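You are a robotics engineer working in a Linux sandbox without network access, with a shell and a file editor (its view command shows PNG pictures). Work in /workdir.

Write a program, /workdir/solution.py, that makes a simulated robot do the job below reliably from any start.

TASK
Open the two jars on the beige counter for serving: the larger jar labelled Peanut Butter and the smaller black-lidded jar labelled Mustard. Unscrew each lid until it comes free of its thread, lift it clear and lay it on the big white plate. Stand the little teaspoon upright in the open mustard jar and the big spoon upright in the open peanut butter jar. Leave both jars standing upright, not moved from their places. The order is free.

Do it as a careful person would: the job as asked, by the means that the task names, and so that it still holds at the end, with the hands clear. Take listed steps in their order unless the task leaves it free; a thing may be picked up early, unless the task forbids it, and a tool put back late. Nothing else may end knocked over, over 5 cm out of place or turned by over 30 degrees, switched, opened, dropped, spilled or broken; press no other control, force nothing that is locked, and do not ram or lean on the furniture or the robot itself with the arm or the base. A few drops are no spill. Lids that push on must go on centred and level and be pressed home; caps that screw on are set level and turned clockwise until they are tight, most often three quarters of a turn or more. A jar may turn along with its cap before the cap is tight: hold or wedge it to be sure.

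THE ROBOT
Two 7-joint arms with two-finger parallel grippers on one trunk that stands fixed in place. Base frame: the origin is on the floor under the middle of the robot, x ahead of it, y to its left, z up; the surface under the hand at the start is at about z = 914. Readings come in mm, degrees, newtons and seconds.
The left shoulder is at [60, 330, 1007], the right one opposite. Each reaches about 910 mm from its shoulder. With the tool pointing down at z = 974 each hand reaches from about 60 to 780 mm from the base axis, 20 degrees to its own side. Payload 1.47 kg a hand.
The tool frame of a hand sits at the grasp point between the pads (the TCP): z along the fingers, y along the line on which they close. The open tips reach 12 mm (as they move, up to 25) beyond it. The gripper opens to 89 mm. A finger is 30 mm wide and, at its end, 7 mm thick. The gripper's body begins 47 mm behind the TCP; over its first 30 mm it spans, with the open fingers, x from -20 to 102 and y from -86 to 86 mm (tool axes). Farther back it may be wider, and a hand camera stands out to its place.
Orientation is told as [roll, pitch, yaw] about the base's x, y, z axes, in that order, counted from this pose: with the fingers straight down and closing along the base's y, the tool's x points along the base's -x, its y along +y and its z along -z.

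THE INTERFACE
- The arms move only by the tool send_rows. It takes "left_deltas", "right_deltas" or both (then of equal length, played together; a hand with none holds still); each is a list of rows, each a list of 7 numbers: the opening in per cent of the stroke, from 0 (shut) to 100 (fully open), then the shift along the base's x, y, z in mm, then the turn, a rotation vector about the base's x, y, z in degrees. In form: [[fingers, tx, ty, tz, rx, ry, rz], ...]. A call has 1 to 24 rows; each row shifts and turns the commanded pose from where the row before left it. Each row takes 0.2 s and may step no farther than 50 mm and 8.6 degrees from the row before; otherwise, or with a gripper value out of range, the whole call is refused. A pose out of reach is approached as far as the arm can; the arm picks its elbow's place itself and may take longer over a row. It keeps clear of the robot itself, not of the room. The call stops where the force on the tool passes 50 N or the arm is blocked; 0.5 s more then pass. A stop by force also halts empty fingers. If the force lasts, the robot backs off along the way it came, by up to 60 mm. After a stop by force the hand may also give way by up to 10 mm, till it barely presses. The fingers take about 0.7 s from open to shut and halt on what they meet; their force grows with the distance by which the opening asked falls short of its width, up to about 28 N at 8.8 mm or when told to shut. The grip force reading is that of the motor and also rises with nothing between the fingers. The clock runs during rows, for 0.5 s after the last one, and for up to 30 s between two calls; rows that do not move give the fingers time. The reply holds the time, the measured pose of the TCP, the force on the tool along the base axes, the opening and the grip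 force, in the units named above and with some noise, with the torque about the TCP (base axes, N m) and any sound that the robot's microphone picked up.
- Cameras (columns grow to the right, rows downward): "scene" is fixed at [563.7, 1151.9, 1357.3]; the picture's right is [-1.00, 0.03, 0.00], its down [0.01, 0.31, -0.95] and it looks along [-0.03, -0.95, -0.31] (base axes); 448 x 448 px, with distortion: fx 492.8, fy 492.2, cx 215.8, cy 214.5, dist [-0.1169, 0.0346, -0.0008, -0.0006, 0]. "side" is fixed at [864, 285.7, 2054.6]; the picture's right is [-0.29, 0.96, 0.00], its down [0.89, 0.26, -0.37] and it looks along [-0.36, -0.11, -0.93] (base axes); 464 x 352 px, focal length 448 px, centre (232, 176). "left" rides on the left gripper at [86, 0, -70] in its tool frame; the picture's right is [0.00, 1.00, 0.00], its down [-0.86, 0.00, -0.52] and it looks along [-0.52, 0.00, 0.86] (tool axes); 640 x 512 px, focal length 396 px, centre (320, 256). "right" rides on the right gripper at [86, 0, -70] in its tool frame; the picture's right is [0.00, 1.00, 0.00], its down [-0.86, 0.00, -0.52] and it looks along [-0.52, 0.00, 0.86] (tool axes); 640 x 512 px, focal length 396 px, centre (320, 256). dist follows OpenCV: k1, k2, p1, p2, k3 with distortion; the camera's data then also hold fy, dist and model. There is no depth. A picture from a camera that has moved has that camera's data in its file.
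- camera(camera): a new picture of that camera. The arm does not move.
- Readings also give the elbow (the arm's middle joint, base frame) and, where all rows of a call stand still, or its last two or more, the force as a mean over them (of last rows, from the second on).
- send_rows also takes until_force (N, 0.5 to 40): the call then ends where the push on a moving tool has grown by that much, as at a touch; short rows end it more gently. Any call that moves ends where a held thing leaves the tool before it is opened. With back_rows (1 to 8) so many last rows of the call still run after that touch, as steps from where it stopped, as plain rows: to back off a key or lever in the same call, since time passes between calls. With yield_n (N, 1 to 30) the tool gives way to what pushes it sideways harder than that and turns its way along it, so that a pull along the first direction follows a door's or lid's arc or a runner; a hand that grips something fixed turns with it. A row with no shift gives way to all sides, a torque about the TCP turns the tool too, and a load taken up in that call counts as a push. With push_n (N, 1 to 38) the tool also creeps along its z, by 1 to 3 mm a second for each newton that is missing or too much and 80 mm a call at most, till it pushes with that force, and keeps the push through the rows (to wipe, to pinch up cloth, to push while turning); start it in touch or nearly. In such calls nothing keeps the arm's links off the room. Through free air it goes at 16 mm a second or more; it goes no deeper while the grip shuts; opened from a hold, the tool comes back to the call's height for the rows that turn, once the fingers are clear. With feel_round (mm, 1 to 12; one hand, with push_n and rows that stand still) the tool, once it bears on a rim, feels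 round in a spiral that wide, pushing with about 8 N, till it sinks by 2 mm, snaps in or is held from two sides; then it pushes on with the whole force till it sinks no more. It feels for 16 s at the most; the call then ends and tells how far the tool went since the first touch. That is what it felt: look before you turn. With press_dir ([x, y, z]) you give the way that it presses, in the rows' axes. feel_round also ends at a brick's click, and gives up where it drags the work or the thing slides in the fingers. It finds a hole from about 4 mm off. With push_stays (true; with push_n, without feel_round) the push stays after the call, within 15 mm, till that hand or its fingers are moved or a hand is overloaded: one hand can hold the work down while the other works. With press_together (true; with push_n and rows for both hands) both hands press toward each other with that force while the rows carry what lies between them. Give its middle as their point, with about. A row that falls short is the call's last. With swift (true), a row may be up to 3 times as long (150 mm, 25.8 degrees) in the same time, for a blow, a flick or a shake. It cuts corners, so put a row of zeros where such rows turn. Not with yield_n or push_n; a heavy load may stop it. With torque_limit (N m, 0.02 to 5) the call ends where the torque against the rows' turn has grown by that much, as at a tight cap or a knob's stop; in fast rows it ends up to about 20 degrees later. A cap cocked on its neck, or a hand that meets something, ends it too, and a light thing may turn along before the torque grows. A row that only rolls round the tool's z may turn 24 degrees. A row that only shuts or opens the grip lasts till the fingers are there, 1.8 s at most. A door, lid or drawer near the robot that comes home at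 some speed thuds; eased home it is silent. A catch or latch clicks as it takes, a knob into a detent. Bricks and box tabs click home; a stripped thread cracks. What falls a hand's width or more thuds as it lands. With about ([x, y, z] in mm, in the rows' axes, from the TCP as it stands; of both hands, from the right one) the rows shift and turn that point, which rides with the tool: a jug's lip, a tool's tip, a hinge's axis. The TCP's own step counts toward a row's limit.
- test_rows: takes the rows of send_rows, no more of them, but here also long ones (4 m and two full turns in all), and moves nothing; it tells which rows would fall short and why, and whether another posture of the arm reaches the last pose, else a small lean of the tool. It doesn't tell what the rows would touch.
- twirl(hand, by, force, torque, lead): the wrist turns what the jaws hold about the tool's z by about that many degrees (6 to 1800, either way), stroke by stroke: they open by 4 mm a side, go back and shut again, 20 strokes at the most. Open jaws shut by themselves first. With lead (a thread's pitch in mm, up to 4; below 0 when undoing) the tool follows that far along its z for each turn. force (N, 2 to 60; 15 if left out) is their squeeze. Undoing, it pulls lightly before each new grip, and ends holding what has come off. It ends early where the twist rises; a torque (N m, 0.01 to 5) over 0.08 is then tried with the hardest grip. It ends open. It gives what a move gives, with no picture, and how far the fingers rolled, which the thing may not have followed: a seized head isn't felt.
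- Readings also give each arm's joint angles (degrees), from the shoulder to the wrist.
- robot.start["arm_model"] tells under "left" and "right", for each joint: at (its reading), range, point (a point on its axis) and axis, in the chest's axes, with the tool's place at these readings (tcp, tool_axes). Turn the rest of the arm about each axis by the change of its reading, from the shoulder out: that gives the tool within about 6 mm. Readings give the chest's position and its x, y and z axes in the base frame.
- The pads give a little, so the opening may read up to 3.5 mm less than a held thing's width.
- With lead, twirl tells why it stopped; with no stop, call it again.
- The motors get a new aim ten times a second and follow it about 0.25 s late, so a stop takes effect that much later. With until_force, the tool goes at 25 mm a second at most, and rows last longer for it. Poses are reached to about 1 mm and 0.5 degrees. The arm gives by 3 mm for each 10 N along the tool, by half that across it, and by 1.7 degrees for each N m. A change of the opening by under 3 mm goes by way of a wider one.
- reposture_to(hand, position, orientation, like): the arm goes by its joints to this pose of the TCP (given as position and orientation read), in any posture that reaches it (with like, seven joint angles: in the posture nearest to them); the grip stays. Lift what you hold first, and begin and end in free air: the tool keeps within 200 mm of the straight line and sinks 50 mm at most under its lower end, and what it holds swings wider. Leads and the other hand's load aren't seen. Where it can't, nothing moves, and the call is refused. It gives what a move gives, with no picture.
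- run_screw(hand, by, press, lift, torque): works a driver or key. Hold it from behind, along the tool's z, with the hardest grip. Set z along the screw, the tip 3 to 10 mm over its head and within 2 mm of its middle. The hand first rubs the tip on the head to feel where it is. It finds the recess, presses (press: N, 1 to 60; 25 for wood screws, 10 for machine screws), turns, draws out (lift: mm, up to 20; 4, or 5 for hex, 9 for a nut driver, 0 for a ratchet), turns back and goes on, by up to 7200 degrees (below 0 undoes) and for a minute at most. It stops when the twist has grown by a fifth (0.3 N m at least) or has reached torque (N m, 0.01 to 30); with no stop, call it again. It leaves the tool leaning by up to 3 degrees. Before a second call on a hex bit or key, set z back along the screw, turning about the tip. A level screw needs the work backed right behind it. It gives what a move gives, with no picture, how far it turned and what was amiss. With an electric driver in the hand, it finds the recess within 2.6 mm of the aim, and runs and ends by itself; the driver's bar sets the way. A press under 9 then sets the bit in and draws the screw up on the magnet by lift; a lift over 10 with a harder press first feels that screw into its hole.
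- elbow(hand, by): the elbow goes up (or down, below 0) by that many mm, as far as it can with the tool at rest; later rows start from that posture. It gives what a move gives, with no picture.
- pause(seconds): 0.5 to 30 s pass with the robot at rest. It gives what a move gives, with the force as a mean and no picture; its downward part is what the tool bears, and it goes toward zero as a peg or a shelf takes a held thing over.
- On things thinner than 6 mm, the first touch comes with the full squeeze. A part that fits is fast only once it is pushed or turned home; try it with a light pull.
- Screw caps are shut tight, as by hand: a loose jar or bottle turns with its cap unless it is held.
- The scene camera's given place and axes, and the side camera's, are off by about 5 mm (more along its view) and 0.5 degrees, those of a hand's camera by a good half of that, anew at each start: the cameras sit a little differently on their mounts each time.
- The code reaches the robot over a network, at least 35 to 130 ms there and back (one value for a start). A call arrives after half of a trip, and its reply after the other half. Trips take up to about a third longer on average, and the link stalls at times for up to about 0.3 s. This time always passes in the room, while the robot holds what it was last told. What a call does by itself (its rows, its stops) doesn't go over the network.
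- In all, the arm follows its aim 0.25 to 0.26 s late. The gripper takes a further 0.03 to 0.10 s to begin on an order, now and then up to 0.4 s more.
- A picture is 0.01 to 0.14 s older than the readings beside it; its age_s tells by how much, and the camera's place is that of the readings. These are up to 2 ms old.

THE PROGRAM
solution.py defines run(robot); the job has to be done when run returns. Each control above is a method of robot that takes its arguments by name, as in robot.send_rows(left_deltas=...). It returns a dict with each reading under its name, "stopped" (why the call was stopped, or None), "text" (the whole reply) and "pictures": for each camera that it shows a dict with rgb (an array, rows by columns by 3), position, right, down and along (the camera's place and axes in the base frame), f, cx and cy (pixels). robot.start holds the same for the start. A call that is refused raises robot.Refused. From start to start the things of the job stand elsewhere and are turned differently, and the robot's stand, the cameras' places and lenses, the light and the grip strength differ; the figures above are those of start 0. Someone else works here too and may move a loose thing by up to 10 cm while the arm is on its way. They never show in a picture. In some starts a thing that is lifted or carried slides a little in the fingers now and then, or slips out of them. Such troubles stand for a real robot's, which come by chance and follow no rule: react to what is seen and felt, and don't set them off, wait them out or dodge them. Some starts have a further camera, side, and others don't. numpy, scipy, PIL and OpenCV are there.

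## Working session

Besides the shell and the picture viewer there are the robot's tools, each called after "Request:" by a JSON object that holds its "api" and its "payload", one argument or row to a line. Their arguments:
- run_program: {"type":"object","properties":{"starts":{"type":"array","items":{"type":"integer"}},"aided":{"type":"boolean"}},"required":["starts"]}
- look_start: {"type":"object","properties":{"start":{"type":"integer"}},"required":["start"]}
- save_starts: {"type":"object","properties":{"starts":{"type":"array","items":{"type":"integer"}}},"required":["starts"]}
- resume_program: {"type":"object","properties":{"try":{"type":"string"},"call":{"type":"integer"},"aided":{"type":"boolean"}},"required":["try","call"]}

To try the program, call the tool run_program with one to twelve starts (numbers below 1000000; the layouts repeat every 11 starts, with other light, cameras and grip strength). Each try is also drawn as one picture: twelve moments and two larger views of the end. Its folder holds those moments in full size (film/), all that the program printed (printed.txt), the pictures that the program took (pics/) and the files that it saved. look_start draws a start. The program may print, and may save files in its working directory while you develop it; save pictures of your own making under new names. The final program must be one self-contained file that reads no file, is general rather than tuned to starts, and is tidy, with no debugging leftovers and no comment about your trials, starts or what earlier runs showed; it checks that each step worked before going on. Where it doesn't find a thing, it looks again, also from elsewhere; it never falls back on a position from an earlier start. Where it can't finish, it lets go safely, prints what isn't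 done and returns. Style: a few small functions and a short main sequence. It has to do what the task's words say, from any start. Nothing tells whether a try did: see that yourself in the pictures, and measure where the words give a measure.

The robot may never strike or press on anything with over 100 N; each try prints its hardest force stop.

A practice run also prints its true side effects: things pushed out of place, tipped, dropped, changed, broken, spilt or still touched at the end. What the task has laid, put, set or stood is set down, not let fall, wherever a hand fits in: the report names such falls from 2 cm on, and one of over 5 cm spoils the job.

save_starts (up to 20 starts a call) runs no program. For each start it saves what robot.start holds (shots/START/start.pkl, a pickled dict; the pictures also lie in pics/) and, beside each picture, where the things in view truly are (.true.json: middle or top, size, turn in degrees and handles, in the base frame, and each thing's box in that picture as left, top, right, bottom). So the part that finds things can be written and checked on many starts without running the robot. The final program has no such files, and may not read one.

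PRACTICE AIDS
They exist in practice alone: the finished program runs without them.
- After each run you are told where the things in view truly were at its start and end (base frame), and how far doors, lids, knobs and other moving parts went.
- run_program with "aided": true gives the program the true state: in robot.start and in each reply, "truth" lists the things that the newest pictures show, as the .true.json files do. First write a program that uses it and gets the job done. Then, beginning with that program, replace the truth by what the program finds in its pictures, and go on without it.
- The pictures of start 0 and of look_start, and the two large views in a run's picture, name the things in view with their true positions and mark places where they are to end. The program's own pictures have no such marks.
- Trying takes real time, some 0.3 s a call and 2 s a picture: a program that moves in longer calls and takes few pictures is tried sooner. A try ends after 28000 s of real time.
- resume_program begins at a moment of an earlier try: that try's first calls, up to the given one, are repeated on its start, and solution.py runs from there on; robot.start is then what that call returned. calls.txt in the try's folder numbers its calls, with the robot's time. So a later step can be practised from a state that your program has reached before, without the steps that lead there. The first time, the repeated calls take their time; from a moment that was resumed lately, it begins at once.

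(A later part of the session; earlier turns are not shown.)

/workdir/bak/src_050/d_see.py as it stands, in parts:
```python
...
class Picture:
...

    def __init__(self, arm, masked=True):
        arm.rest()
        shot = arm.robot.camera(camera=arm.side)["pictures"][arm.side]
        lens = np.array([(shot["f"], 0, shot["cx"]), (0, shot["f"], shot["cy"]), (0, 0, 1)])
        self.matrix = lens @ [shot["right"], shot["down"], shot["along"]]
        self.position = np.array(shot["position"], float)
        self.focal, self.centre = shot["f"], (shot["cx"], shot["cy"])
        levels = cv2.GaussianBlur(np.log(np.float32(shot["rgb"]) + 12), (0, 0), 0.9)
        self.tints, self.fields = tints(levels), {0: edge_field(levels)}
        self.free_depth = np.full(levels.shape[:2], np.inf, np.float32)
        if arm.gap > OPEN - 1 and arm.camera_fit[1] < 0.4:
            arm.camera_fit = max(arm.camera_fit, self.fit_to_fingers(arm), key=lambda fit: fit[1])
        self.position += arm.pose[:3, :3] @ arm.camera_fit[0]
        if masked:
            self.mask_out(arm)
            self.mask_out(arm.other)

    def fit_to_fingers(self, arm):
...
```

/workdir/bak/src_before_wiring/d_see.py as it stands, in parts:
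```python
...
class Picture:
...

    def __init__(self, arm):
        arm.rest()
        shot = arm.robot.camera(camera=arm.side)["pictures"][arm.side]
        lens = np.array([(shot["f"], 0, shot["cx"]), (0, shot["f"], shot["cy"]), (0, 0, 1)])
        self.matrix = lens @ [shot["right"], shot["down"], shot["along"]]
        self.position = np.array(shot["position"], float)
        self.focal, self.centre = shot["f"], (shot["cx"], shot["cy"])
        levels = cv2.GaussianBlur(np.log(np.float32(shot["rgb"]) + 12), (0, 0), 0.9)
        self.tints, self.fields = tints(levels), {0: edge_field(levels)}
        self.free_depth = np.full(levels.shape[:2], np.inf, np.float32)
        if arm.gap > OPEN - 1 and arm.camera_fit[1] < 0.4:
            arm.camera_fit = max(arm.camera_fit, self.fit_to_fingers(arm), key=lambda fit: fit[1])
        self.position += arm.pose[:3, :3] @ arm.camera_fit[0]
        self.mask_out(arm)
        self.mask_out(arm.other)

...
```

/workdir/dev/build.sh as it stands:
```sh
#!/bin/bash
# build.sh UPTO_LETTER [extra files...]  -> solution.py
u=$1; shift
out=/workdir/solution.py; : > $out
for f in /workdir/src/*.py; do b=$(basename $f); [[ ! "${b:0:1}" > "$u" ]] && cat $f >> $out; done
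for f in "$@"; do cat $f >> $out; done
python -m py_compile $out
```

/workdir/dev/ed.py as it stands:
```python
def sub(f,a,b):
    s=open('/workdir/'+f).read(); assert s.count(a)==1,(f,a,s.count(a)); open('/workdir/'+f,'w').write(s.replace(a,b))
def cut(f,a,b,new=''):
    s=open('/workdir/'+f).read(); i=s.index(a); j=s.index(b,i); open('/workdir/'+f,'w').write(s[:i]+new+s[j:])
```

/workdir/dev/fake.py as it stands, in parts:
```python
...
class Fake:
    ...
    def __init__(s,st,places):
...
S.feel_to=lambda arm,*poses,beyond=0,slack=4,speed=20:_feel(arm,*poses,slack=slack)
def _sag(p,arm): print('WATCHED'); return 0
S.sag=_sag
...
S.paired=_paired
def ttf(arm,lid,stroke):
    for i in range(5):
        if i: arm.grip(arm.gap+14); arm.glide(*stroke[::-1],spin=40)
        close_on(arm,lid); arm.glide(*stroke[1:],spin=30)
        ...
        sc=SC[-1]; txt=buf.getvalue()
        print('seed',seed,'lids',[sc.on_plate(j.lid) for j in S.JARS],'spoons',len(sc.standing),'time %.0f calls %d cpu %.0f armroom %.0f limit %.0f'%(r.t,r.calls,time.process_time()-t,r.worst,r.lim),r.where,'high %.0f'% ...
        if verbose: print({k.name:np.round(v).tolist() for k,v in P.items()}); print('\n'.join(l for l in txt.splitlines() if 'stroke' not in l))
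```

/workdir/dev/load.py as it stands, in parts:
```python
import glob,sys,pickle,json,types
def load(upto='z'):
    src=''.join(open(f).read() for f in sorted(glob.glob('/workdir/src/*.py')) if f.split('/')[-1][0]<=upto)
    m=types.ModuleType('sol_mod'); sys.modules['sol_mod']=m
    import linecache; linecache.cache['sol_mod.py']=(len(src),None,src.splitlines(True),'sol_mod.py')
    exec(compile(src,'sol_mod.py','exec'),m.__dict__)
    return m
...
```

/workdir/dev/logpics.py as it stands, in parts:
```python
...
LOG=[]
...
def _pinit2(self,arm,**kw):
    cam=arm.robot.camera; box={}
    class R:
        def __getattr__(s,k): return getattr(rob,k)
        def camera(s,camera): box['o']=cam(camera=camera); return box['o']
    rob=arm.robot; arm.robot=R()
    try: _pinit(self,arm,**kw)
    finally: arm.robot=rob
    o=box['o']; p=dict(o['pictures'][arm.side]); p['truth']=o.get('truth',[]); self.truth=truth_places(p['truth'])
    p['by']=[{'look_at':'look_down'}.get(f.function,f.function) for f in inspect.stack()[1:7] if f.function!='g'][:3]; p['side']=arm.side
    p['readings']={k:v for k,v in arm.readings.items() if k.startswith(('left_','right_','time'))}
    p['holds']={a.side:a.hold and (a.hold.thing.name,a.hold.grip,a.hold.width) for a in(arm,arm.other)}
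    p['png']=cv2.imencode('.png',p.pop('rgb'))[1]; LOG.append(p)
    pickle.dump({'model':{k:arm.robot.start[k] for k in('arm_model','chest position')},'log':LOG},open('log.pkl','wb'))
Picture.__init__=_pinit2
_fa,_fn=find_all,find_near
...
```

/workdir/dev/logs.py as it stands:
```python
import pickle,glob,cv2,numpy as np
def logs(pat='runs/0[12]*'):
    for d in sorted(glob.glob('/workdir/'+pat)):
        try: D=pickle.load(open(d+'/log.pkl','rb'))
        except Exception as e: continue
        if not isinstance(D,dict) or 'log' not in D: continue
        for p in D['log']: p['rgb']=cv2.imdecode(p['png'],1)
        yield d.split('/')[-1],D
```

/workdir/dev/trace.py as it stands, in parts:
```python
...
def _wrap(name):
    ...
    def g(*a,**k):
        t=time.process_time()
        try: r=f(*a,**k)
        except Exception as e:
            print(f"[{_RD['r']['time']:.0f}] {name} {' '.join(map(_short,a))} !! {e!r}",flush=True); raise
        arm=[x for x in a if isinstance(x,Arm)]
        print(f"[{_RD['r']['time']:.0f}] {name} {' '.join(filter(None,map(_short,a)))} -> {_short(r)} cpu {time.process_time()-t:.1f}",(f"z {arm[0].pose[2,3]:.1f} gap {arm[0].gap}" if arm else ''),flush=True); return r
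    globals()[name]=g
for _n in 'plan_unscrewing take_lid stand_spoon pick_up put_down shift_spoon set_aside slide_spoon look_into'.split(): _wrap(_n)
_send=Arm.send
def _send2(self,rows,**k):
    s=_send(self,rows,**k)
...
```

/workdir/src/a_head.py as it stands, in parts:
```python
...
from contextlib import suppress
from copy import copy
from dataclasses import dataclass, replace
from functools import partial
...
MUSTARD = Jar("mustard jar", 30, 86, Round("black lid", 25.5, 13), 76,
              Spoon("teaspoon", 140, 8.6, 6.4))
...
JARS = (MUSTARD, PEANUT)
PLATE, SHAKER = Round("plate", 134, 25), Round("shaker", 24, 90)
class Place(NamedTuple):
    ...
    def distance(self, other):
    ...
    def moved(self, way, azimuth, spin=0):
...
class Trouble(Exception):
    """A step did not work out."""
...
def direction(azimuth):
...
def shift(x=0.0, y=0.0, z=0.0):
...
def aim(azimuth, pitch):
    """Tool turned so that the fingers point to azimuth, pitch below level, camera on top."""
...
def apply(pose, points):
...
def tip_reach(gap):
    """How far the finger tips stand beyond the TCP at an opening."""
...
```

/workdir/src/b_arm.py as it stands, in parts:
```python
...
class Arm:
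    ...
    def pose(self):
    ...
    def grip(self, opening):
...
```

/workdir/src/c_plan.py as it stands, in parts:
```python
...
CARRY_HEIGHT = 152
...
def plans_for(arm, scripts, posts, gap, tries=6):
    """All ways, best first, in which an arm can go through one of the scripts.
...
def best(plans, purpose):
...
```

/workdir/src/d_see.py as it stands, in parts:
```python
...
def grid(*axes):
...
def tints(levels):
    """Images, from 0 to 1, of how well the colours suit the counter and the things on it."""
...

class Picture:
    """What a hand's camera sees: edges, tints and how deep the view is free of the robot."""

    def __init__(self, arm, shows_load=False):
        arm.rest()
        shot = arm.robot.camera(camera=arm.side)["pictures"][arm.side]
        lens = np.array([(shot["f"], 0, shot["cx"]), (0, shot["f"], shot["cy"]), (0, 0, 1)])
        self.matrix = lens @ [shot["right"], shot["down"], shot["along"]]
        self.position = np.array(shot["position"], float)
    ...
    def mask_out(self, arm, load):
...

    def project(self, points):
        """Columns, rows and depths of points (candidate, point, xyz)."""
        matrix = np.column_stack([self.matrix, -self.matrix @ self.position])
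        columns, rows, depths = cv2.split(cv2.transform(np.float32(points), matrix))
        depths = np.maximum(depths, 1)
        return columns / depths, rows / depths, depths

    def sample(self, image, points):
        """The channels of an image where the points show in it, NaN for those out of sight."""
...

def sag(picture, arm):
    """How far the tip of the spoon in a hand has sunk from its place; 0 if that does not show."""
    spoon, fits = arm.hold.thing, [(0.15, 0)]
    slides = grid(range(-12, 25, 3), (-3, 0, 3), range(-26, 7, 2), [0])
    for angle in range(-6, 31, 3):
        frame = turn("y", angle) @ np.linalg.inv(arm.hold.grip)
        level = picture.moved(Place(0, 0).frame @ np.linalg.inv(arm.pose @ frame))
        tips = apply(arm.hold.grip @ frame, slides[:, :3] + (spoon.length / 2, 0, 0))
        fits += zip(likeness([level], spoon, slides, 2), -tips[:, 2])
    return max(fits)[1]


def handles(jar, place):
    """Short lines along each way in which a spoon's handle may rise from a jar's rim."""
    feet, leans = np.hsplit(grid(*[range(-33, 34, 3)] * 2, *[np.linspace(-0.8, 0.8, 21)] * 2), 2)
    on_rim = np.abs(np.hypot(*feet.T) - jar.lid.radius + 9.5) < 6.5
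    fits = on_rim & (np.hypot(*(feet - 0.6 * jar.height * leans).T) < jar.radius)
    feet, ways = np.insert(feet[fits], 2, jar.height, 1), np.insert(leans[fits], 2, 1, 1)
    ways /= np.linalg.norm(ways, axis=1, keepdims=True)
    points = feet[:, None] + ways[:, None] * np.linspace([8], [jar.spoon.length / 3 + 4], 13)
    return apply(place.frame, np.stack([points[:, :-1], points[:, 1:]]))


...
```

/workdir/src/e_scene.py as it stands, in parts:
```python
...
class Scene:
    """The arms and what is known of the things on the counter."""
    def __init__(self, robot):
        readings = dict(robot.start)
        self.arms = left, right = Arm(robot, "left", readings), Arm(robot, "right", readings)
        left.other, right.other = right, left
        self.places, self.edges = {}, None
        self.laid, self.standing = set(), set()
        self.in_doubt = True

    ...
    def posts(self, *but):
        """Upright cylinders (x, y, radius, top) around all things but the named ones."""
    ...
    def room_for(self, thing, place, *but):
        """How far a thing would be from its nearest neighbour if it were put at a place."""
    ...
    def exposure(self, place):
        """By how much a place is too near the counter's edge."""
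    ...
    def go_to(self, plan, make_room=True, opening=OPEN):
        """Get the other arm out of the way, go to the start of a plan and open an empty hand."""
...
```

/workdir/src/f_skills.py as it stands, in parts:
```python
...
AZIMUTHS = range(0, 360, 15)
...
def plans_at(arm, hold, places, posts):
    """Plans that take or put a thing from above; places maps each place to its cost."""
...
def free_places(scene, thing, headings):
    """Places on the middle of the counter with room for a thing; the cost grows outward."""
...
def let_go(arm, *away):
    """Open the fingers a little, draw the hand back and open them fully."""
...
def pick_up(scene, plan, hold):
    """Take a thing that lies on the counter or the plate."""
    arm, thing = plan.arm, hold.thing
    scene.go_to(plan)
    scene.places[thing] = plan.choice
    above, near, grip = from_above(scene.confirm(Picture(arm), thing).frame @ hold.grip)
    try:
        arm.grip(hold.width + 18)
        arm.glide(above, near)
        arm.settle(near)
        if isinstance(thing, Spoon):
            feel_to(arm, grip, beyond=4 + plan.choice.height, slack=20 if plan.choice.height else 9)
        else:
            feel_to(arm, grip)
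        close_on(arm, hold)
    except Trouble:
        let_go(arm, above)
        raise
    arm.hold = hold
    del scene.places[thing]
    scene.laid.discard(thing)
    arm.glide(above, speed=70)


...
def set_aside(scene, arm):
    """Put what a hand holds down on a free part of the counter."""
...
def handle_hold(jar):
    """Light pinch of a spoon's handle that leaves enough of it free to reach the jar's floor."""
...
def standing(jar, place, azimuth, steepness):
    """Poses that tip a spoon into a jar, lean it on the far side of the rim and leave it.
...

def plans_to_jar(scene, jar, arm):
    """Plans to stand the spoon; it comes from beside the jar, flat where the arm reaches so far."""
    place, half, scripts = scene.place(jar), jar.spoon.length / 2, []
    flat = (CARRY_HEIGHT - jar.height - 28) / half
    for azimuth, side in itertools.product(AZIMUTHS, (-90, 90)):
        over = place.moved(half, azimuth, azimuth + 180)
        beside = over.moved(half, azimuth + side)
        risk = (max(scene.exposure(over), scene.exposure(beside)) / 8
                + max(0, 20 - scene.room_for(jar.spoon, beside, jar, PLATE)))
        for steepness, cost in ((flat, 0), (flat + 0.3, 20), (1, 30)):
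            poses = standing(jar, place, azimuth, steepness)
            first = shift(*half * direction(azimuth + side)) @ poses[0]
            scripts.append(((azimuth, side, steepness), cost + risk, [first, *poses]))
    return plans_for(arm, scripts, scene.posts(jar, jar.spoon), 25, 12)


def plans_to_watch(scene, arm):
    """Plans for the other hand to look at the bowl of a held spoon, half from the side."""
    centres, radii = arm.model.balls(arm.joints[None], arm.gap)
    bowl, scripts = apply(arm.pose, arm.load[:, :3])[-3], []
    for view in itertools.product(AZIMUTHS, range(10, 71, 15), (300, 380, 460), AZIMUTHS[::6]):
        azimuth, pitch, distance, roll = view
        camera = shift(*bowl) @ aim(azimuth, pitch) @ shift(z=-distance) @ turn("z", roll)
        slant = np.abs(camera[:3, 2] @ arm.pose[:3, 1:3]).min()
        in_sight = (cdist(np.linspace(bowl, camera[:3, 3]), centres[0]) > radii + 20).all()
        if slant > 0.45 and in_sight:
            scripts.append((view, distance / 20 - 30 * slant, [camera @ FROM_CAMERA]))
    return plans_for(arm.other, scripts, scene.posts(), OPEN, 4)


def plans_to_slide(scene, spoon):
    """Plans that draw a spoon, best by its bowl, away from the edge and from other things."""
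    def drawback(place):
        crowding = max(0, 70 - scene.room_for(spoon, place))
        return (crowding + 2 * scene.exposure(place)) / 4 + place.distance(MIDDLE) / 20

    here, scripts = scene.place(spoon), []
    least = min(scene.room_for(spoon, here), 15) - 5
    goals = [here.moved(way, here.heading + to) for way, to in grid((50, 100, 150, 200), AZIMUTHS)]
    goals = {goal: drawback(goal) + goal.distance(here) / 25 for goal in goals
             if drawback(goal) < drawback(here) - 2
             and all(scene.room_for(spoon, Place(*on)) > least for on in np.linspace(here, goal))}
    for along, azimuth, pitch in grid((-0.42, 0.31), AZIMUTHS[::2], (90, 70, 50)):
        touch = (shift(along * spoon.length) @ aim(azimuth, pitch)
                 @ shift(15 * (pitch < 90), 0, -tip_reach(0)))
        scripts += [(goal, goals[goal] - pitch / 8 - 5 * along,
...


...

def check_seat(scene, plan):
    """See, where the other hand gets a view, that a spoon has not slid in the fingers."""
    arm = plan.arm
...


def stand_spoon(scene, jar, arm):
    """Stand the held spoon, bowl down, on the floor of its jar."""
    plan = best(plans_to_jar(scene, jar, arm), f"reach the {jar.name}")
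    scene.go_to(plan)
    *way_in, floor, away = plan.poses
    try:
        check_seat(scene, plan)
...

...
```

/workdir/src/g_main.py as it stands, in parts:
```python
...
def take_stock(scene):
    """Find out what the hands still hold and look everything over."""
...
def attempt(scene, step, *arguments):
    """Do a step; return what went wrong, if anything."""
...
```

View /tmp/m.png

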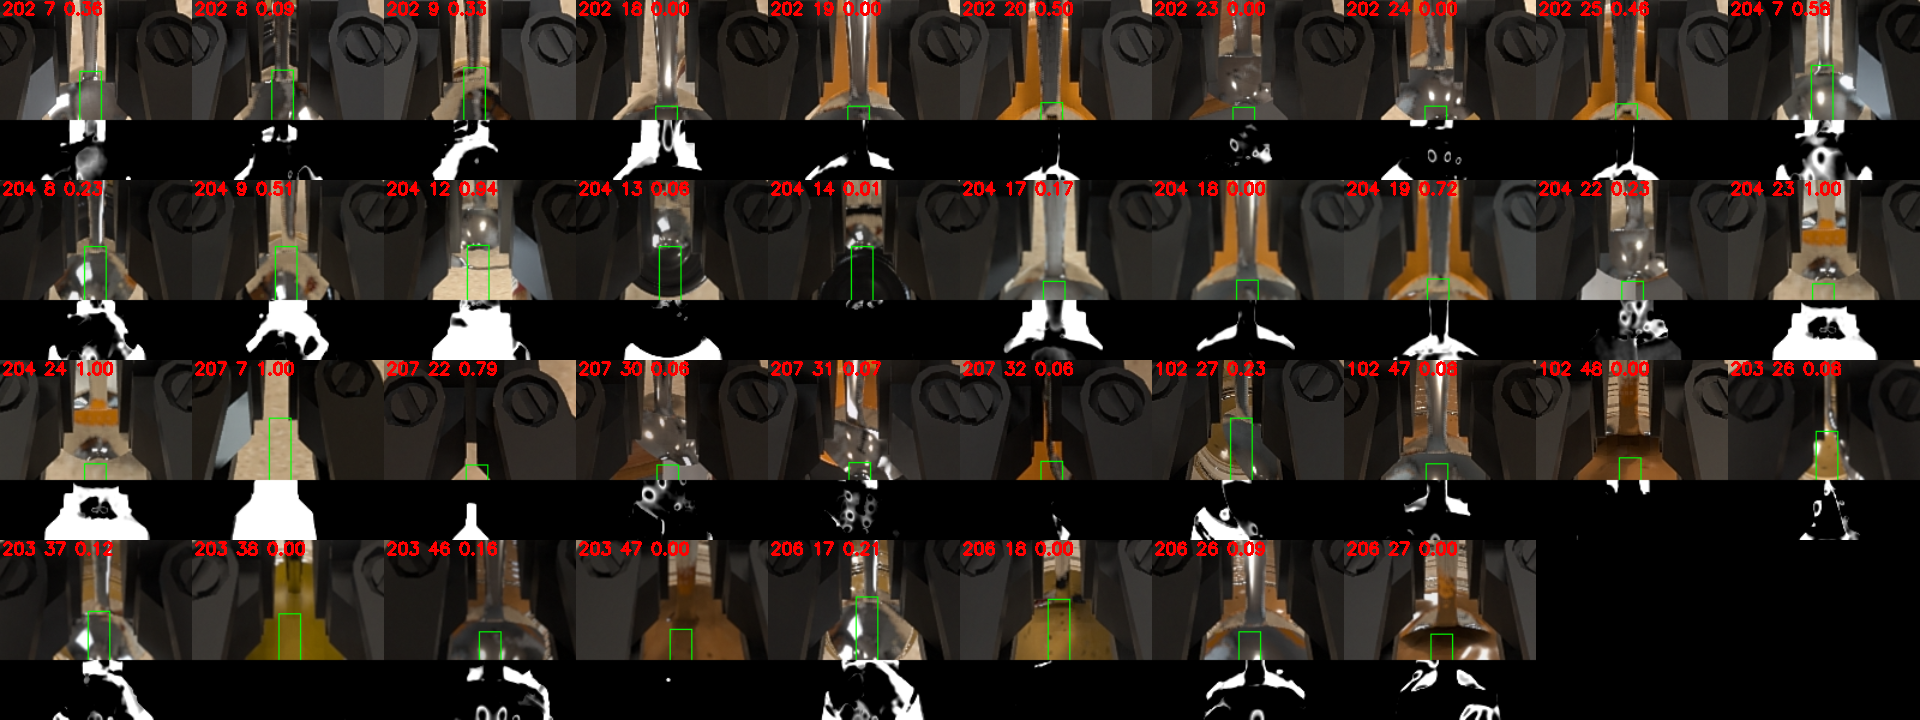

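```bash
cd /workdir; PYTHONPATH=dev python - <<'E'
from ed import *
old=open('bak/src_047/d_see.py').read()
cut('src/d_see.py','class Picture:','    def project(',old[old.index('class Picture:'):old.index('    def project(')])
sub('src/a_head.py','from copy import copy\n','')
cut('src/d_see.py','def sag(','def handles(','''def has_sagged(arm):
    """Whether bare counter shows below the fingers, where a held spoon's bowl should hide it."""
    picture, length = Picture(arm, masked=False), arm.hold.thing.length
    below_tip = grid([length / 2], range(-4, 5), range(-20, 5))
    points = apply(arm.pose @ np.linalg.inv(arm.hold.grip), below_tip)
    bare = picture.sample(picture.tints["counter"], points[None])
    return np.nansum(bare) > 0.9 * max(np.isfinite(bare).sum(), 27)


''')
sub('src/d_see.py','def __init__(self, arm):','def __init__(self, arm, masked=True):')
sub('src/d_see.py','''        self.mask_out(arm)
        self.mask_out(arm.other)
''','''        if masked:
            self.mask_out(arm)
            self.mask_out(arm.other)
''')
cut('src/f_skills.py','def plans_to_watch(','def plans_to_slide(')
cut('src/f_skills.py','def check_seat(','def stand_spoon(','''def check_seat(scene, arm):
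    """See that a spoon has not tipped in the fingers; if it always seems so, it only mirrors."""
    spoon = arm.hold.thing
    if scene.sags[spoon] < 3 and has_sagged(arm):
        scene.sags[spoon] += 1
        if arm.pinches:
            set_aside(scene, arm)
        raise Trouble(f"the {spoon.name} has slid in the fingers")


''')
sub('src/f_skills.py','''    scene.go_to(plan)
    *way_in, floor, away = plan.poses
    try:
        check_seat(scene, plan)
''','''    scene.go_to(plan)
    check_seat(scene, arm)
    *way_in, floor, away = plan.poses
    try:
''')
sub('src/f_skills.py','''floor of its jar."""
''','''floor of its jar."""
    check_seat(scene, arm)
''')
sub('src/e_scene.py','self.laid, self.standing = set(), set()','self.laid, self.standing, self.sags = set(), set(), Counter()')
cut('dev/fake.py','def _sag(','def ttf(','S.has_sagged=lambda arm:False\n')
sub('dev/fake.py',"'watched',txt.count('WATCHED'),[l[9:] for l in txt.splitlines() if l.startswith('   watch')],","[l[10:l.index('>')] for l in txt.splitlines() if l.startswith('   to jar')],")
sub('dev/load.py',"glob.glob('/workdir/src/*.py')","glob.glob(os.environ.get('SRC','/workdir/src')+'/*.py')")
sub('dev/load.py',"import glob,","import os,glob,")
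E
sed -n '/^def check_seat/,/^def look_into/p' src/f_skills.py
export OMP_NUM_THREADS=1 OPENBLAS_NUM_THREADS=1; (python dev/fake.py $(seq 0 21) > /tmp/f1.txt 2>&1 &  SRC=/workdir/bak/src_047 python dev/fake.py $(seq 0 21) > /tmp/f2.txt 2>&1; wait); cut -c1-330 /tmp/f1.txt /tmp/f2.txt
```

```text
def check_seat(scene, arm):
    """See that a spoon has not tipped in the fingers; if it always seems so, it only mirrors."""
    spoon = arm.hold.thing
    if scene.sags[spoon] < 3 and has_sagged(arm):
        scene.sags[spoon] += 1
        if arm.pinches:
            set_aside(scene, arm)
        raise Trouble(f"the {spoon.name} has slid in the fingers")


def stand_spoon(scene, jar, arm):
    """Stand the held spoon, bowl down, on the floor of its jar."""
    check_seat(scene, arm)
    plan = best(plans_to_jar(scene, jar, arm), f"reach the {jar.name}")
    scene.go_to(plan)
    check_seat(scene, arm)
    *way_in, floor, away = plan.poses
    try:
        arm.glide(*way_in[:2], speed=60)
        arm.settle(way_in[1])
        feel_to(arm, *way_in[2:])
        feel_to(arm, floor, beyond=10, slack=20, speed=7)
    except Trouble:
        nearest = np.argmin([math.dist(pose[:3, 3], arm.pose[:3, 3]) for pose in way_in])
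        arm.follow(way_in[max(nearest - 1, 0)::-1], speed=40)
        if arm.pinches:
            set_aside(scene, arm)
        raise
    arm.grip(arm.gap + 6)
    let_go(arm, away)
    if not is_standing([Picture(arm)], jar, scene.place(jar)):
        raise Trouble(f"the {jar.spoon.name} does not stand in the {jar.name}")
    scene.standing.add(jar.spoon)


def look_into(scene, jar):
seed 0 lids [True, True] spoons 2 time 248 calls 143 cpu 14 armroom 16 limit 31  high 153 ['<left [345, 90, 1.0] merit -9.6'] aside 0 shift 0 {}
seed 1 lids [True, True] spoons 2 time 265 calls 159 cpu 11 armroom 11 limit 28  high 153 ['<right [285, 90, 1.0] merit -10.0'] aside 0 shift 1 {}
seed 2 lids [True, True] spoons 2 time 247 calls 143 cpu 9 armroom 15 limit 18  high 180 ['<right [105, -90, 1.0] merit -10.0', '<left [345, 90, 0.0] merit -25.2'] aside 0 shift 0 {}
seed 3 lids [True, True] spoons 2 time 263 calls 156 cpu 11 armroom 13 limit 12  high 153 [] aside 0 shift 0 {}
seed 4 lids [True, True] spoons 2 time 242 calls 140 cpu 9 armroom 8 limit 32  high 153 ['<left [30, 90, 0.0] merit -13.2'] aside 0 shift 0 {}
seed 5 lids [True, True] spoons 2 time 264 calls 156 cpu 13 armroom 16 limit 24  high 153 [] aside 0 shift 1 {}
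seed 6 lids [True, True] spoons 2 time 247 calls 142 cpu 11 armroom 16 limit 12  high 153 [] aside 0 shift 0 {}
seed 7 lids [True, True] spoons 2 time 280 calls 162 cpu 14 armroom 16 limit 32  high 153 ['<right [330, 90, 1.0] merit -10.9', '<left [30, -90, 0.0] merit -13.0'] aside 0 shift 1 {}
seed 8 lids [True, True] spoons 2 time 294 calls 178 cpu 16 armroom 11 limit 15  high 253 ['<right [300, -90, 1.0] merit -8.8', '<right [285, -90, 0.0] merit -14.5'] aside 0 shift 1 {}
seed 9 lids [True, True] spoons 2 time 251 calls 150 cpu 10 armroom 12 limit 19  high 153 [] aside 0 shift 0 {}
seed 10 lids [True, True] spoons 2 time 272 calls 160 cpu 22 armroom 10 limit 13  high 153 ['<right [300, 90, 1.0] merit -8.9'] aside 0 shift 1 {}
seed 11 lids [True, True] spoons 2 time 260 calls 156 cpu 10 armroom 13 limit 29  high 153 ['<left [345, 90, 1.0] merit -9.5'] aside 0 shift 1 {}
seed 12 lids [True, False] spoons 1 time 277 calls 181 cpu 25 armroom 15 limit 32  high 153 ['<right [285, 90, 1.0] merit -10.0'] aside 0 shift 0 {'there is no way to unscrew the orange lid': 12}
seed 13 lids [True, True] spoons 2 time 252 calls 145 cpu 9 armroom 15 limit 11  high 180 ['<left [345, 90, 0.0] merit -25.1'] aside 0 shift 0 {}
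seed 14 lids [True, True] spoons 2 time 262 calls 154 cpu 9 armroom 9 limit 18  high 155 [] aside 0 shift 0 {}
seed 15 lids [True, True] spoons 2 time 248 calls 143 cpu 7 armroom 15 limit 13  high 153 [] aside 0 shift 0 {}
seed 16 lids [True, True] spoons 2 time 266 calls 159 cpu 10 armroom 16 limit 21  high 157 ['<right [285, 90, 1.0] merit -10.4'] aside 0 shift 1 {}
seed 17 lids [True, True] spoons 2 time 256 calls 151 cpu 10 armroom 11 limit 20  high 153 ['<right [300, 90, 1.0] merit -8.0'] aside 0 shift 0 {}
seed 18 lids [True, True] spoons 2 time 283 calls 163 cpu 14 armroom 16 limit 31  high 158 ['<left [60, -90, 0.0] merit -9.3'] aside 0 shift 1 {}
seed 19 lids [True, True] spoons 2 time 273 calls 154 cpu 9 armroom 8 limit 24  high 232 ['<left [285, -90, 1] merit -35.2'] aside 0 shift 0 {}
seed 20 lids [True, True] spoons 2 time 240 calls 138 cpu 9 armroom 8 limit 24  high 153 [] aside 0 shift 0 {}
seed 21 lids [True, True] spoons 2 time 273 calls 161 cpu 13 armroom 14 limit 14  high 159 ['<right [285, 90, 1.0] merit -11.4'] aside 0 shift 1 {}
seed 0 lids [True, True] spoons 2 time 247 calls 145 cpu 16 armroom 16 limit 31  high 152 ['<left [345, 1.0] merit -9.6'] aside 0 shift 0 {}
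seed 1 lids [True, True] spoons 2 time 264 calls 161 cpu 9 armroom 11 limit 28  high 152 ['<right [285, 1.0] merit -9.6'] aside 0 shift 1 {}
seed 2 lids [True, True] spoons 2 time 246 calls 145 cpu 8 armroom 15 limit 18  high 154 ['<right [105, 1.0] merit -10.0', '<left [240, 0.0] merit -18.6'] aside 0 shift 0 {}
seed 3 lids [True, True] spoons 2 time 260 calls 155 cpu 9 armroom 13 limit 9  high 154 [] aside 0 shift 0 {}
seed 4 lids [True, True] spoons 2 time 240 calls 140 cpu 7 armroom 8 limit 32  high 152 [] aside 0 shift 0 {}
seed 5 lids [True, True] spoons 2 time 264 calls 159 cpu 11 armroom 16 limit 24  high 157 [] aside 0 shift 1 {}
seed 6 lids [True, True] spoons 2 time 246 calls 144 cpu 8 armroom 16 limit 12  high 152 [] aside 0 shift 0 {}
seed 7 lids [True, True] spoons 2 time 275 calls 160 cpu 12 armroom 16 limit 32  high 154 ['<right [330, 1.0] merit -10.6', '<left [30, 0.0] merit -12.9'] aside 0 shift 1 {}
seed 8 lids [True, True] spoons 2 time 291 calls 174 cpu 10 armroom 11 limit 15  high 152 [] aside 0 shift 1 {}
seed 9 lids [True, True] spoons 2 time 248 calls 149 cpu 8 armroom 12 limit 19  high 152 [] aside 0 shift 0 {}
seed 10 lids [True, True] spoons 2 time 274 calls 163 cpu 20 armroom 10 limit 13  high 158 ['<right [300, 1.0] merit -9.1'] aside 0 shift 1 {}
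seed 11 lids [True, True] spoons 2 time 257 calls 159 cpu 8 armroom 13 limit 29  high 152 ['<left [345, 1.0] merit -9.6'] aside 0 shift 1 {}
seed 12 lids [True, False] spoons 1 time 276 calls 181 cpu 23 armroom 15 limit 32  high 154 ['<right [285, 1.0] merit -10.0'] aside 0 shift 0 {'there is no way to unscrew the orange lid': 12}
seed 13 lids [True, True] spoons 2 time 248 calls 146 cpu 7 armroom 15 limit 11  high 152 ['<left [240, 0.0] merit -18.6'] aside 0 shift 0 {}
seed 14 lids [True, True] spoons 2 time 260 calls 153 cpu 8 armroom 9 limit 18  high 158 [] aside 0 shift 0 {}
seed 15 lids [True, True] spoons 2 time 248 calls 145 cpu 6 armroom 15 limit 13  high 152 [] aside 0 shift 0 {}
seed 16 lids [True, True] spoons 2 time 265 calls 161 cpu 9 armroom 16 limit 21  high 158 ['<right [285, 1.0] merit -10.2'] aside 0 shift 1 {}
seed 17 lids [True, True] spoons 2 time 258 calls 152 cpu 8 armroom 11 limit 20  high 159 ['<right [300, 1.0] merit -8.1'] aside 0 shift 0 {}
seed 18 lids [True, True] spoons 2 time 282 calls 164 cpu 11 armroom 16 limit 31  high 155 ['<left [60, 0.0] merit -9.0'] aside 0 shift 1 {}
seed 19 lids [True, True] spoons 2 time 270 calls 156 cpu 8 armroom 8 limit 25  high 233 ['<left [285, 1] merit -34.8'] aside 0 shift 0 {}
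seed 20 lids [True, True] spoons 2 time 237 calls 138 cpu 8 armroom 8 limit 24  high 154 [] aside 0 shift 0 {}
seed 21 lids [True, True] spoons 2 time 278 calls 165 cpu 12 armroom 14 limit 14  high 159 ['<right [285, 1.0] merit -11.5'] aside 0 shift 1 {}
```

```bash
cd /workdir; grep -h "^Trouble" runs/04[07]_*/printed.txt runs/039*/printed.txt runs/050*/printed.txt | sed 's/row [0-9]*/row N/; s/left\|right/X/g' | cut -c1-110 | sort | uniq -c | sort -rn; grep -l "lid is not where\|jar is not where\|plate is not where" runs/*/printed.txt; grep -h "MOVED" runs/02[134]*/printed.txt | sed 's/np.float64//g' | python -c "
import sys,re,math
for l in sys.stdin:
    v=re.findall(r'[xy]=\(?(-?[\d.]+)',l)
    if len(v)==4:
        v=list(map(float,v)); d=math.dist(v[:2],v[2:])
        if d>12: print(l.split('Place')[0],round(d))
"; python dev/fake.py 12 -v | sed -n 2p
```

```text
     17 Trouble: the teaspoon has slid in the fingers
     14 Trouble: the X hand did not get through: stopped in row N (X hand): the held thing X the tool; the commanded p
     12 Trouble: the big spoon is not where it was taken to be
     10 Trouble: the X arm was stopped: stopped (X hand): the held thing X the tool; the commanded pose is now the mea
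      9 Trouble: the X hand has no proper hold of the teaspoon
      7 Trouble: the mustard jar is not where it was taken to be
      5 Trouble: the X hand met something on its way
      3 Trouble: the big spoon has slid in the fingers
      3 Trouble: the X hand has no proper hold of the big spoon
      2 Trouble: the teaspoon does not stand in the mustard jar
runs/050_start103/printed.txt
MOVED  78
MOVED  40
MOVED  77
MOVED  75
{'peanut butter jar': [670.0, 337.0, 0.0, 0.0], 'plate': [696.0, 84.0, 0.0, 0.0], 'mustard jar': [423.0, -221.0, 0.0, 0.0], 'teaspoon': [623.0, -224.0, 0.0, 189.0], 'big spoon': [801.0, 497.0, 0.0, -90.0], 'black lid': [423.0, -221.0, 76.0, 0.0], 'orange lid': [670.0, 337.0, 93.0, 0.0]}
```

```bash
cd /workdir; cp bak/src_047/c_plan.py bak/src_047/a_head.py src/; PYTHONPATH=dev python - <<'E'
from ed import *
sub('src/a_head.py','from copy import copy\n','')
cut('src/f_skills.py','def plans_to_jar(','def plans_to_slide(','''def plans_to_jar(scene, jar, arm):
    """Plans to stand the spoon; it comes from beside the jar, flat where the arm reaches so far."""
    place, half, hand, scripts = scene.place(jar), jar.spoon.length / 2, arm.pose[:3, 3], []
    flat = (CARRY_HEIGHT - jar.height - 28) / half
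    for azimuth, side in itertools.product(AZIMUTHS, (-90, 90)):
        over = place.moved(half, azimuth, azimuth + 180)
        beside = over.moved(half, azimuth + side)
        risk = (max(scene.exposure(over), scene.exposure(beside)) / 8
                + max(0, beside.distance(hand) - over.distance(hand)) / 15
                + max(0, 15 - scene.room_for(jar.spoon, beside, jar, jar.lid, PLATE)))
        for steepness, cost in ((flat, 0), (flat + 0.3, 20), (1, 30)):
            poses = standing(jar, place, azimuth, steepness)
            first = shift(*half * direction(azimuth + side)) @ poses[0]
            scripts.append(((azimuth, side, steepness), cost + risk, [first, *poses]))
    return plans_for(arm, scripts, scene.posts(jar, jar.spoon), 25, 12)


''')
E
export OMP_NUM_THREADS=1 OPENBLAS_NUM_THREADS=1; (python dev/fake.py $(seq 0 10) > /tmp/f1.txt 2>&1 & python dev/fake.py 11 $(seq 13 22) > /tmp/f2.txt 2>&1; wait); cut -c1-330 /tmp/f1.txt /tmp/f2.txt
```

```text
seed 0 lids [True, True] spoons 2 time 249 calls 144 cpu 10 armroom 16 limit 31  high 152 ['<left [345, 90, 1.0] merit -9.6'] aside 0 shift 0 {}
seed 1 lids [True, True] spoons 2 time 265 calls 159 cpu 9 armroom 11 limit 28  high 152 ['<right [285, 90, 1.0] merit -10.0'] aside 0 shift 1 {}
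seed 2 lids [True, True] spoons 2 time 248 calls 143 cpu 9 armroom 15 limit 18  high 181 ['<right [105, -90, 1.0] merit -10.0', '<left [345, 90, 0.0] merit -25.2'] aside 0 shift 0 {}
seed 3 lids [True, True] spoons 2 time 265 calls 157 cpu 9 armroom 13 limit 12  high 154 [] aside 0 shift 0 {}
seed 4 lids [True, True] spoons 2 time 242 calls 140 cpu 8 armroom 8 limit 32  high 152 ['<left [30, 90, 0.0] merit -13.2'] aside 0 shift 0 {}
seed 5 lids [True, True] spoons 2 time 264 calls 156 cpu 12 armroom 16 limit 24  high 152 [] aside 0 shift 1 {}
seed 6 lids [True, True] spoons 2 time 250 calls 143 cpu 10 armroom 16 limit 12  high 152 [] aside 0 shift 0 {}
seed 7 lids [True, True] spoons 2 time 280 calls 162 cpu 15 armroom 16 limit 32  high 153 ['<right [330, 90, 1.0] merit -13.6', '<left [45, -90, 0.0] merit -15.2'] aside 0 shift 1 {}
seed 8 lids [True, True] spoons 2 time 296 calls 178 cpu 15 armroom 11 limit 15  high 253 ['<right [90, -90, 1.0] merit -9.3', '<right [285, -90, 0.0] merit -14.6'] aside 0 shift 1 {}
seed 9 lids [True, True] spoons 2 time 250 calls 148 cpu 10 armroom 12 limit 19  high 152 ['<left [15, 90, 0.0] merit -9.0'] aside 0 shift 0 {}
seed 10 lids [True, True] spoons 2 time 272 calls 160 cpu 22 armroom 10 limit 13  high 152 ['<right [300, 90, 1.0] merit -8.9'] aside 0 shift 1 {}
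seed 11 lids [True, True] spoons 2 time 261 calls 157 cpu 10 armroom 13 limit 29  high 152 ['<left [345, 90, 1.0] merit -9.5'] aside 0 shift 1 {}
seed 13 lids [True, True] spoons 2 time 252 calls 145 cpu 9 armroom 15 limit 11  high 181 ['<left [345, 90, 0.0] merit -25.1'] aside 0 shift 0 {}
seed 14 lids [True, True] spoons 2 time 262 calls 153 cpu 9 armroom 9 limit 18  high 160 [] aside 0 shift 0 {}
seed 15 lids [True, True] spoons 2 time 249 calls 143 cpu 7 armroom 15 limit 13  high 152 [] aside 0 shift 0 {}
seed 16 lids [True, True] spoons 2 time 265 calls 158 cpu 11 armroom 16 limit 21  high 155 ['<right [285, 90, 1.0] merit -10.4'] aside 0 shift 1 {}
seed 17 lids [True, True] spoons 2 time 255 calls 151 cpu 10 armroom 11 limit 20  high 152 ['<right [300, 90, 1.0] merit -8.0'] aside 0 shift 0 {}
seed 18 lids [True, True] spoons 2 time 291 calls 168 cpu 14 armroom 16 limit 31  high 154 ['<left [60, -90, 0.0] merit -9.3'] aside 0 shift 1 {}
seed 19 lids [True, True] spoons 2 time 273 calls 158 cpu 10 armroom 8 limit 24  high 240 ['<right [300, 90, 1.0] merit -8.8', '<left [315, 90, 1] merit -35.4'] aside 0 shift 0 {}
seed 20 lids [True, True] spoons 2 time 240 calls 138 cpu 9 armroom 8 limit 24  high 154 [] aside 0 shift 0 {}
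seed 21 lids [True, True] spoons 2 time 273 calls 161 cpu 13 armroom 14 limit 14  high 158 ['<right [285, 90, 1.0] merit -11.4'] aside 0 shift 1 {}
seed 22 lids [True, True] spoons 2 time 240 calls 141 cpu 8 armroom 15 limit 17  high 158 ['<left [345, 90, 1.0] merit -9.7'] aside 0 shift 0 {}
```

```bash
cd /workdir; PYTHONPATH=dev python - <<'E'
from ed import *
cut('src/f_skills.py','def plans_to_jar(','def plans_to_slide(','''def plans_to_jar(scene, jar, arm):
    """Plans to stand the spoon; where room and reach allow, it comes flat from beside the jar."""
    place, half, hand, scripts = scene.place(jar), jar.spoon.length / 2, arm.pose[:3, 3], []
    flat = (CARRY_HEIGHT - jar.height - 28) / half
    for azimuth, aside in itertools.product(AZIMUTHS, (-half, 0, half)):
        over = place.moved(half, azimuth, azimuth + 180)
        beside = over.moved(aside, azimuth + 90)
        risk = (max(scene.exposure(over), scene.exposure(beside)) / 8
                + max(0 if aside else 6, (beside.distance(hand) - over.distance(hand)) / 13)
                + max(0, 10 - scene.room_for(jar.spoon, beside, jar, jar.lid, PLATE)))
        for steepness, cost in ((flat, 0), (flat + 0.3, 20), (1, 30)):
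            poses = standing(jar, place, azimuth, steepness)
            first = shift(*aside * direction(azimuth + 90)) @ poses[0]
            scripts.append(((azimuth, aside, steepness), cost + risk, [first, *poses]))
    return plans_for(arm, scripts, scene.posts(jar, jar.spoon), 25, 10)


''')
E
export OMP_NUM_THREADS=1 OPENBLAS_NUM_THREADS=1; (python dev/fake.py $(seq 0 5) > /tmp/f1.txt 2>&1 & python dev/fake.py $(seq 6 10) > /tmp/f2.txt 2>&1; wait); cut -c1-330 /tmp/f1.txt /tmp/f2.txt; cat dev/jarwatch.py; head -c 300 dev/st0.py
```

```text
seed 0 lids [True, True] spoons 2 time 249 calls 144 cpu 11 armroom 16 limit 31  high 152 ['<left [345, 70.0, 1.0] merit -9.6'] aside 0 shift 0 {}
seed 1 lids [True, True] spoons 2 time 264 calls 158 cpu 11 armroom 11 limit 28  high 152 ['<right [285, 70.0, 1.0] merit -9.2'] aside 0 shift 1 {}
seed 2 lids [True, True] spoons 2 time 245 calls 144 cpu 10 armroom 15 limit 18  high 156 ['<right [105, -70.0, 1.0] merit -10.0', '<left [240, 0, 0.0] merit -24.6'] aside 0 shift 0 {}
seed 3 lids [True, True] spoons 2 time 262 calls 154 cpu 11 armroom 13 limit 12  high 154 [] aside 0 shift 0 {}
seed 4 lids [True, True] spoons 2 time 241 calls 141 cpu 9 armroom 8 limit 32  high 152 ['<left [300, 0, 0.0] merit -12.7'] aside 0 shift 0 {}
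seed 5 lids [True, True] spoons 2 time 265 calls 157 cpu 13 armroom 16 limit 24  high 152 [] aside 0 shift 1 {}
seed 6 lids [True, True] spoons 2 time 251 calls 145 cpu 12 armroom 16 limit 12  high 152 [] aside 0 shift 0 {}
seed 7 lids [True, True] spoons 2 time 279 calls 161 cpu 16 armroom 16 limit 32  high 153 ['<right [330, 70.0, 1.0] merit -14.0', '<left [45, -94.0, 0.0] merit -15.3'] aside 0 shift 1 {}
seed 8 lids [True, True] spoons 2 time 291 calls 172 cpu 13 armroom 11 limit 15  high 152 ['<right [90, 0, 0.0] merit -9.8'] aside 0 shift 1 {}
seed 9 lids [True, True] spoons 2 time 250 calls 148 cpu 12 armroom 12 limit 19  high 152 ['<left [15, 94.0, 0.0] merit -8.9'] aside 0 shift 0 {}
seed 10 lids [True, True] spoons 2 time 270 calls 159 cpu 24 armroom 10 limit 13  high 152 ['<right [300, 70.0, 1.0] merit -8.9'] aside 0 shift 1 {}
# ---- practice only: prints the jars' true places whenever they change
_send3=Arm.send; _LAST={}
def _send4(self,rows,**k):
    s=_send3(self,rows,**k)
    for t in self.readings.get('truth',[]):
        if t['name'].endswith('jar'):
            now=np.array([*t['centre'],t['yaw'],t['tilt']]); old=_LAST.setdefault(t['name'],now)
            if np.abs(now-old).max()>1.5:
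                _LAST[t['name']]=now; o=self.other
                print('   JAR',t['name'][:4],now,self.side,'rows',len(rows),np.sum(rows,0)[1:].round(1),'gap',self.gap,self.reading('finger_force'),'M',self.reading('moment'),'F',self.reading('wrist_force'),'| other gap',o.gap,o.reading('finger_force'),'M',o.reading('moment'),'F',o.reading('wrist_force'))
    return s
Arm.send=_send4
ST0={'arm_model': {'left': {'at': [54.41, -23.51, -9.83, 79.68, -4.68, 123.44, -137.21], 'range': [[-175.0, 175.0], [-116.0, 118.0], [-175.0, 175.0], [-3.0, 181.0], [-175.0, 175.0], [-95.0, 178.0], [-175.0, 175.0]], 'point': [[60.0, 330.0, 0.0], [60.0, 330.0, 0.0], [-8.0, 425.1, 268.7], [26.9, 391.7
```

```bash
cd /workdir; cat > dev/e11.py <<'E'


# ---- practice only: the seat check on straight, tilted and overturned spoons
def true_of(spoon):
    for p in LOG[::-1]:
        for t in p['truth']:
            if t['name'] == ('teaspoon' if spoon == MUSTARD.spoon else 'spoon'): return t
def seat(arm, tag):
    r = has_sagged(arm); LOG[-1]['tag'] = tag; t = true_of(arm.hold.thing)
    print('   SEAT', len(LOG) - 1, tag, t['name'], r, apply(np.linalg.inv(arm.pose), np.array([t['centre']])).round(1), 'tilt', t['tilt'], 'gap', arm.gap, flush=True)
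def trial(scene, jar, pitch, flip):
    base = handle_hold(jar); grip = aim(180, pitch) @ shift(z=-tip_reach(18))
    corners = np.array([(x, y, tip_reach(18)) for x in (-15, 15) for y in (-10, 10)])
    hold = base._replace(grip=shift(base.grip[0, 3], 0, -apply(grip, corners)[:, 2].min()) @ grip)
    here = scene.place(jar.spoon); tag = f"{pitch}/{true_of(jar.spoon)['tilt']}"
    plan = best([p for arm in scene.arms if plans_to_jar(scene, jar, arm) for p in plans_at(arm, hold, {here: 0}, scene.posts(jar.spoon))], 'take')
    pick_up(scene, plan, hold); arm = plan.arm; arm.hold = base
    seat(arm, 'above ' + tag)
    scene.go_to(best(plans_to_jar(scene, jar, arm), 'reach')); seat(arm, 'beside ' + tag)
    if not flip:
        set_aside(scene, arm); return
    L = jar.spoon.length; from_tip = aim(180, 90).T @ shift(-L / 2, 0, -0.045 * L) @ base.grip; scripts = []
    for place, cost in free_places(scene, jar.spoon, AZIMUTHS[::2]).items():
        P = shift(z=22 if jar == MUSTARD else 6) @ place.moved(L / 2, place.heading).frame @ aim(0, -12) @ from_tip
        scripts.append((place, cost, [P, shift(*-60 * direction(place.heading)) @ shift(z=10) @ P, shift(*-130 * direction(place.heading)) @ shift(z=10) @ P]))
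    plan = best(plans_for(arm, scripts, scene.posts(), 25), 'flip'); scene.go_to(plan); let_go(arm, *plan.poses[1:])
    raise Trouble('overturned')
_ptj2 = plans_to_jar
def plans_to_jar(scene, jar, arm):
    lid = scene.places.pop(jar.lid, None)
    return _ptj2(scene, jar, arm)
def run(robot):
    scene = Scene(robot); take_stock(scene)
    for pitch, flip in ((90, 1), (90, 0), (107, 0)):
        if any([attempt(scene, trial, jar, pitch, flip) for jar in JARS]) and pitch == 90: take_stock(scene)
E
PYTHONPATH=dev python - <<'E'
from ed import *
sub('dev/logpics.py',"    pickle.dump({'model':{k:arm.robot.start[k] for k in('arm_model','chest position')},'log':LOG},open('log.pkl','wb'))\n","    with open('log.pks','ab') as f: pickle.dump(({k:arm.robot.start[k] for k in('arm_model','chest position')},p),f)\n")
sub('dev/logpics.py',"cv2.imencode('.png',p.pop('rgb'))","cv2.imencode('.jpg',p.pop('rgb'),[cv2.IMWRITE_JPEG_QUALITY,97,cv2.IMWRITE_JPEG_SAMPLING_FACTOR,cv2.IMWRITE_JPEG_SAMPLING_FACTOR_444])")
sub('dev/logs.py',"        except Exception as e: continue\n","""        except Exception as e:
            D={'log':[]}
            try:
                f=open(d+'/log.pks','rb')
                while 1: D['model'],p=pickle.load(f); D['log'].append(p)
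            except Exception: pass
            if not D['log']: continue
""")
E
python -c "import cv2; print(cv2.IMWRITE_JPEG_SAMPLING_FACTOR_444)"; dev/build.sh g dev/logpics.py dev/trace.py dev/e11.py
```

```text
1118481
```

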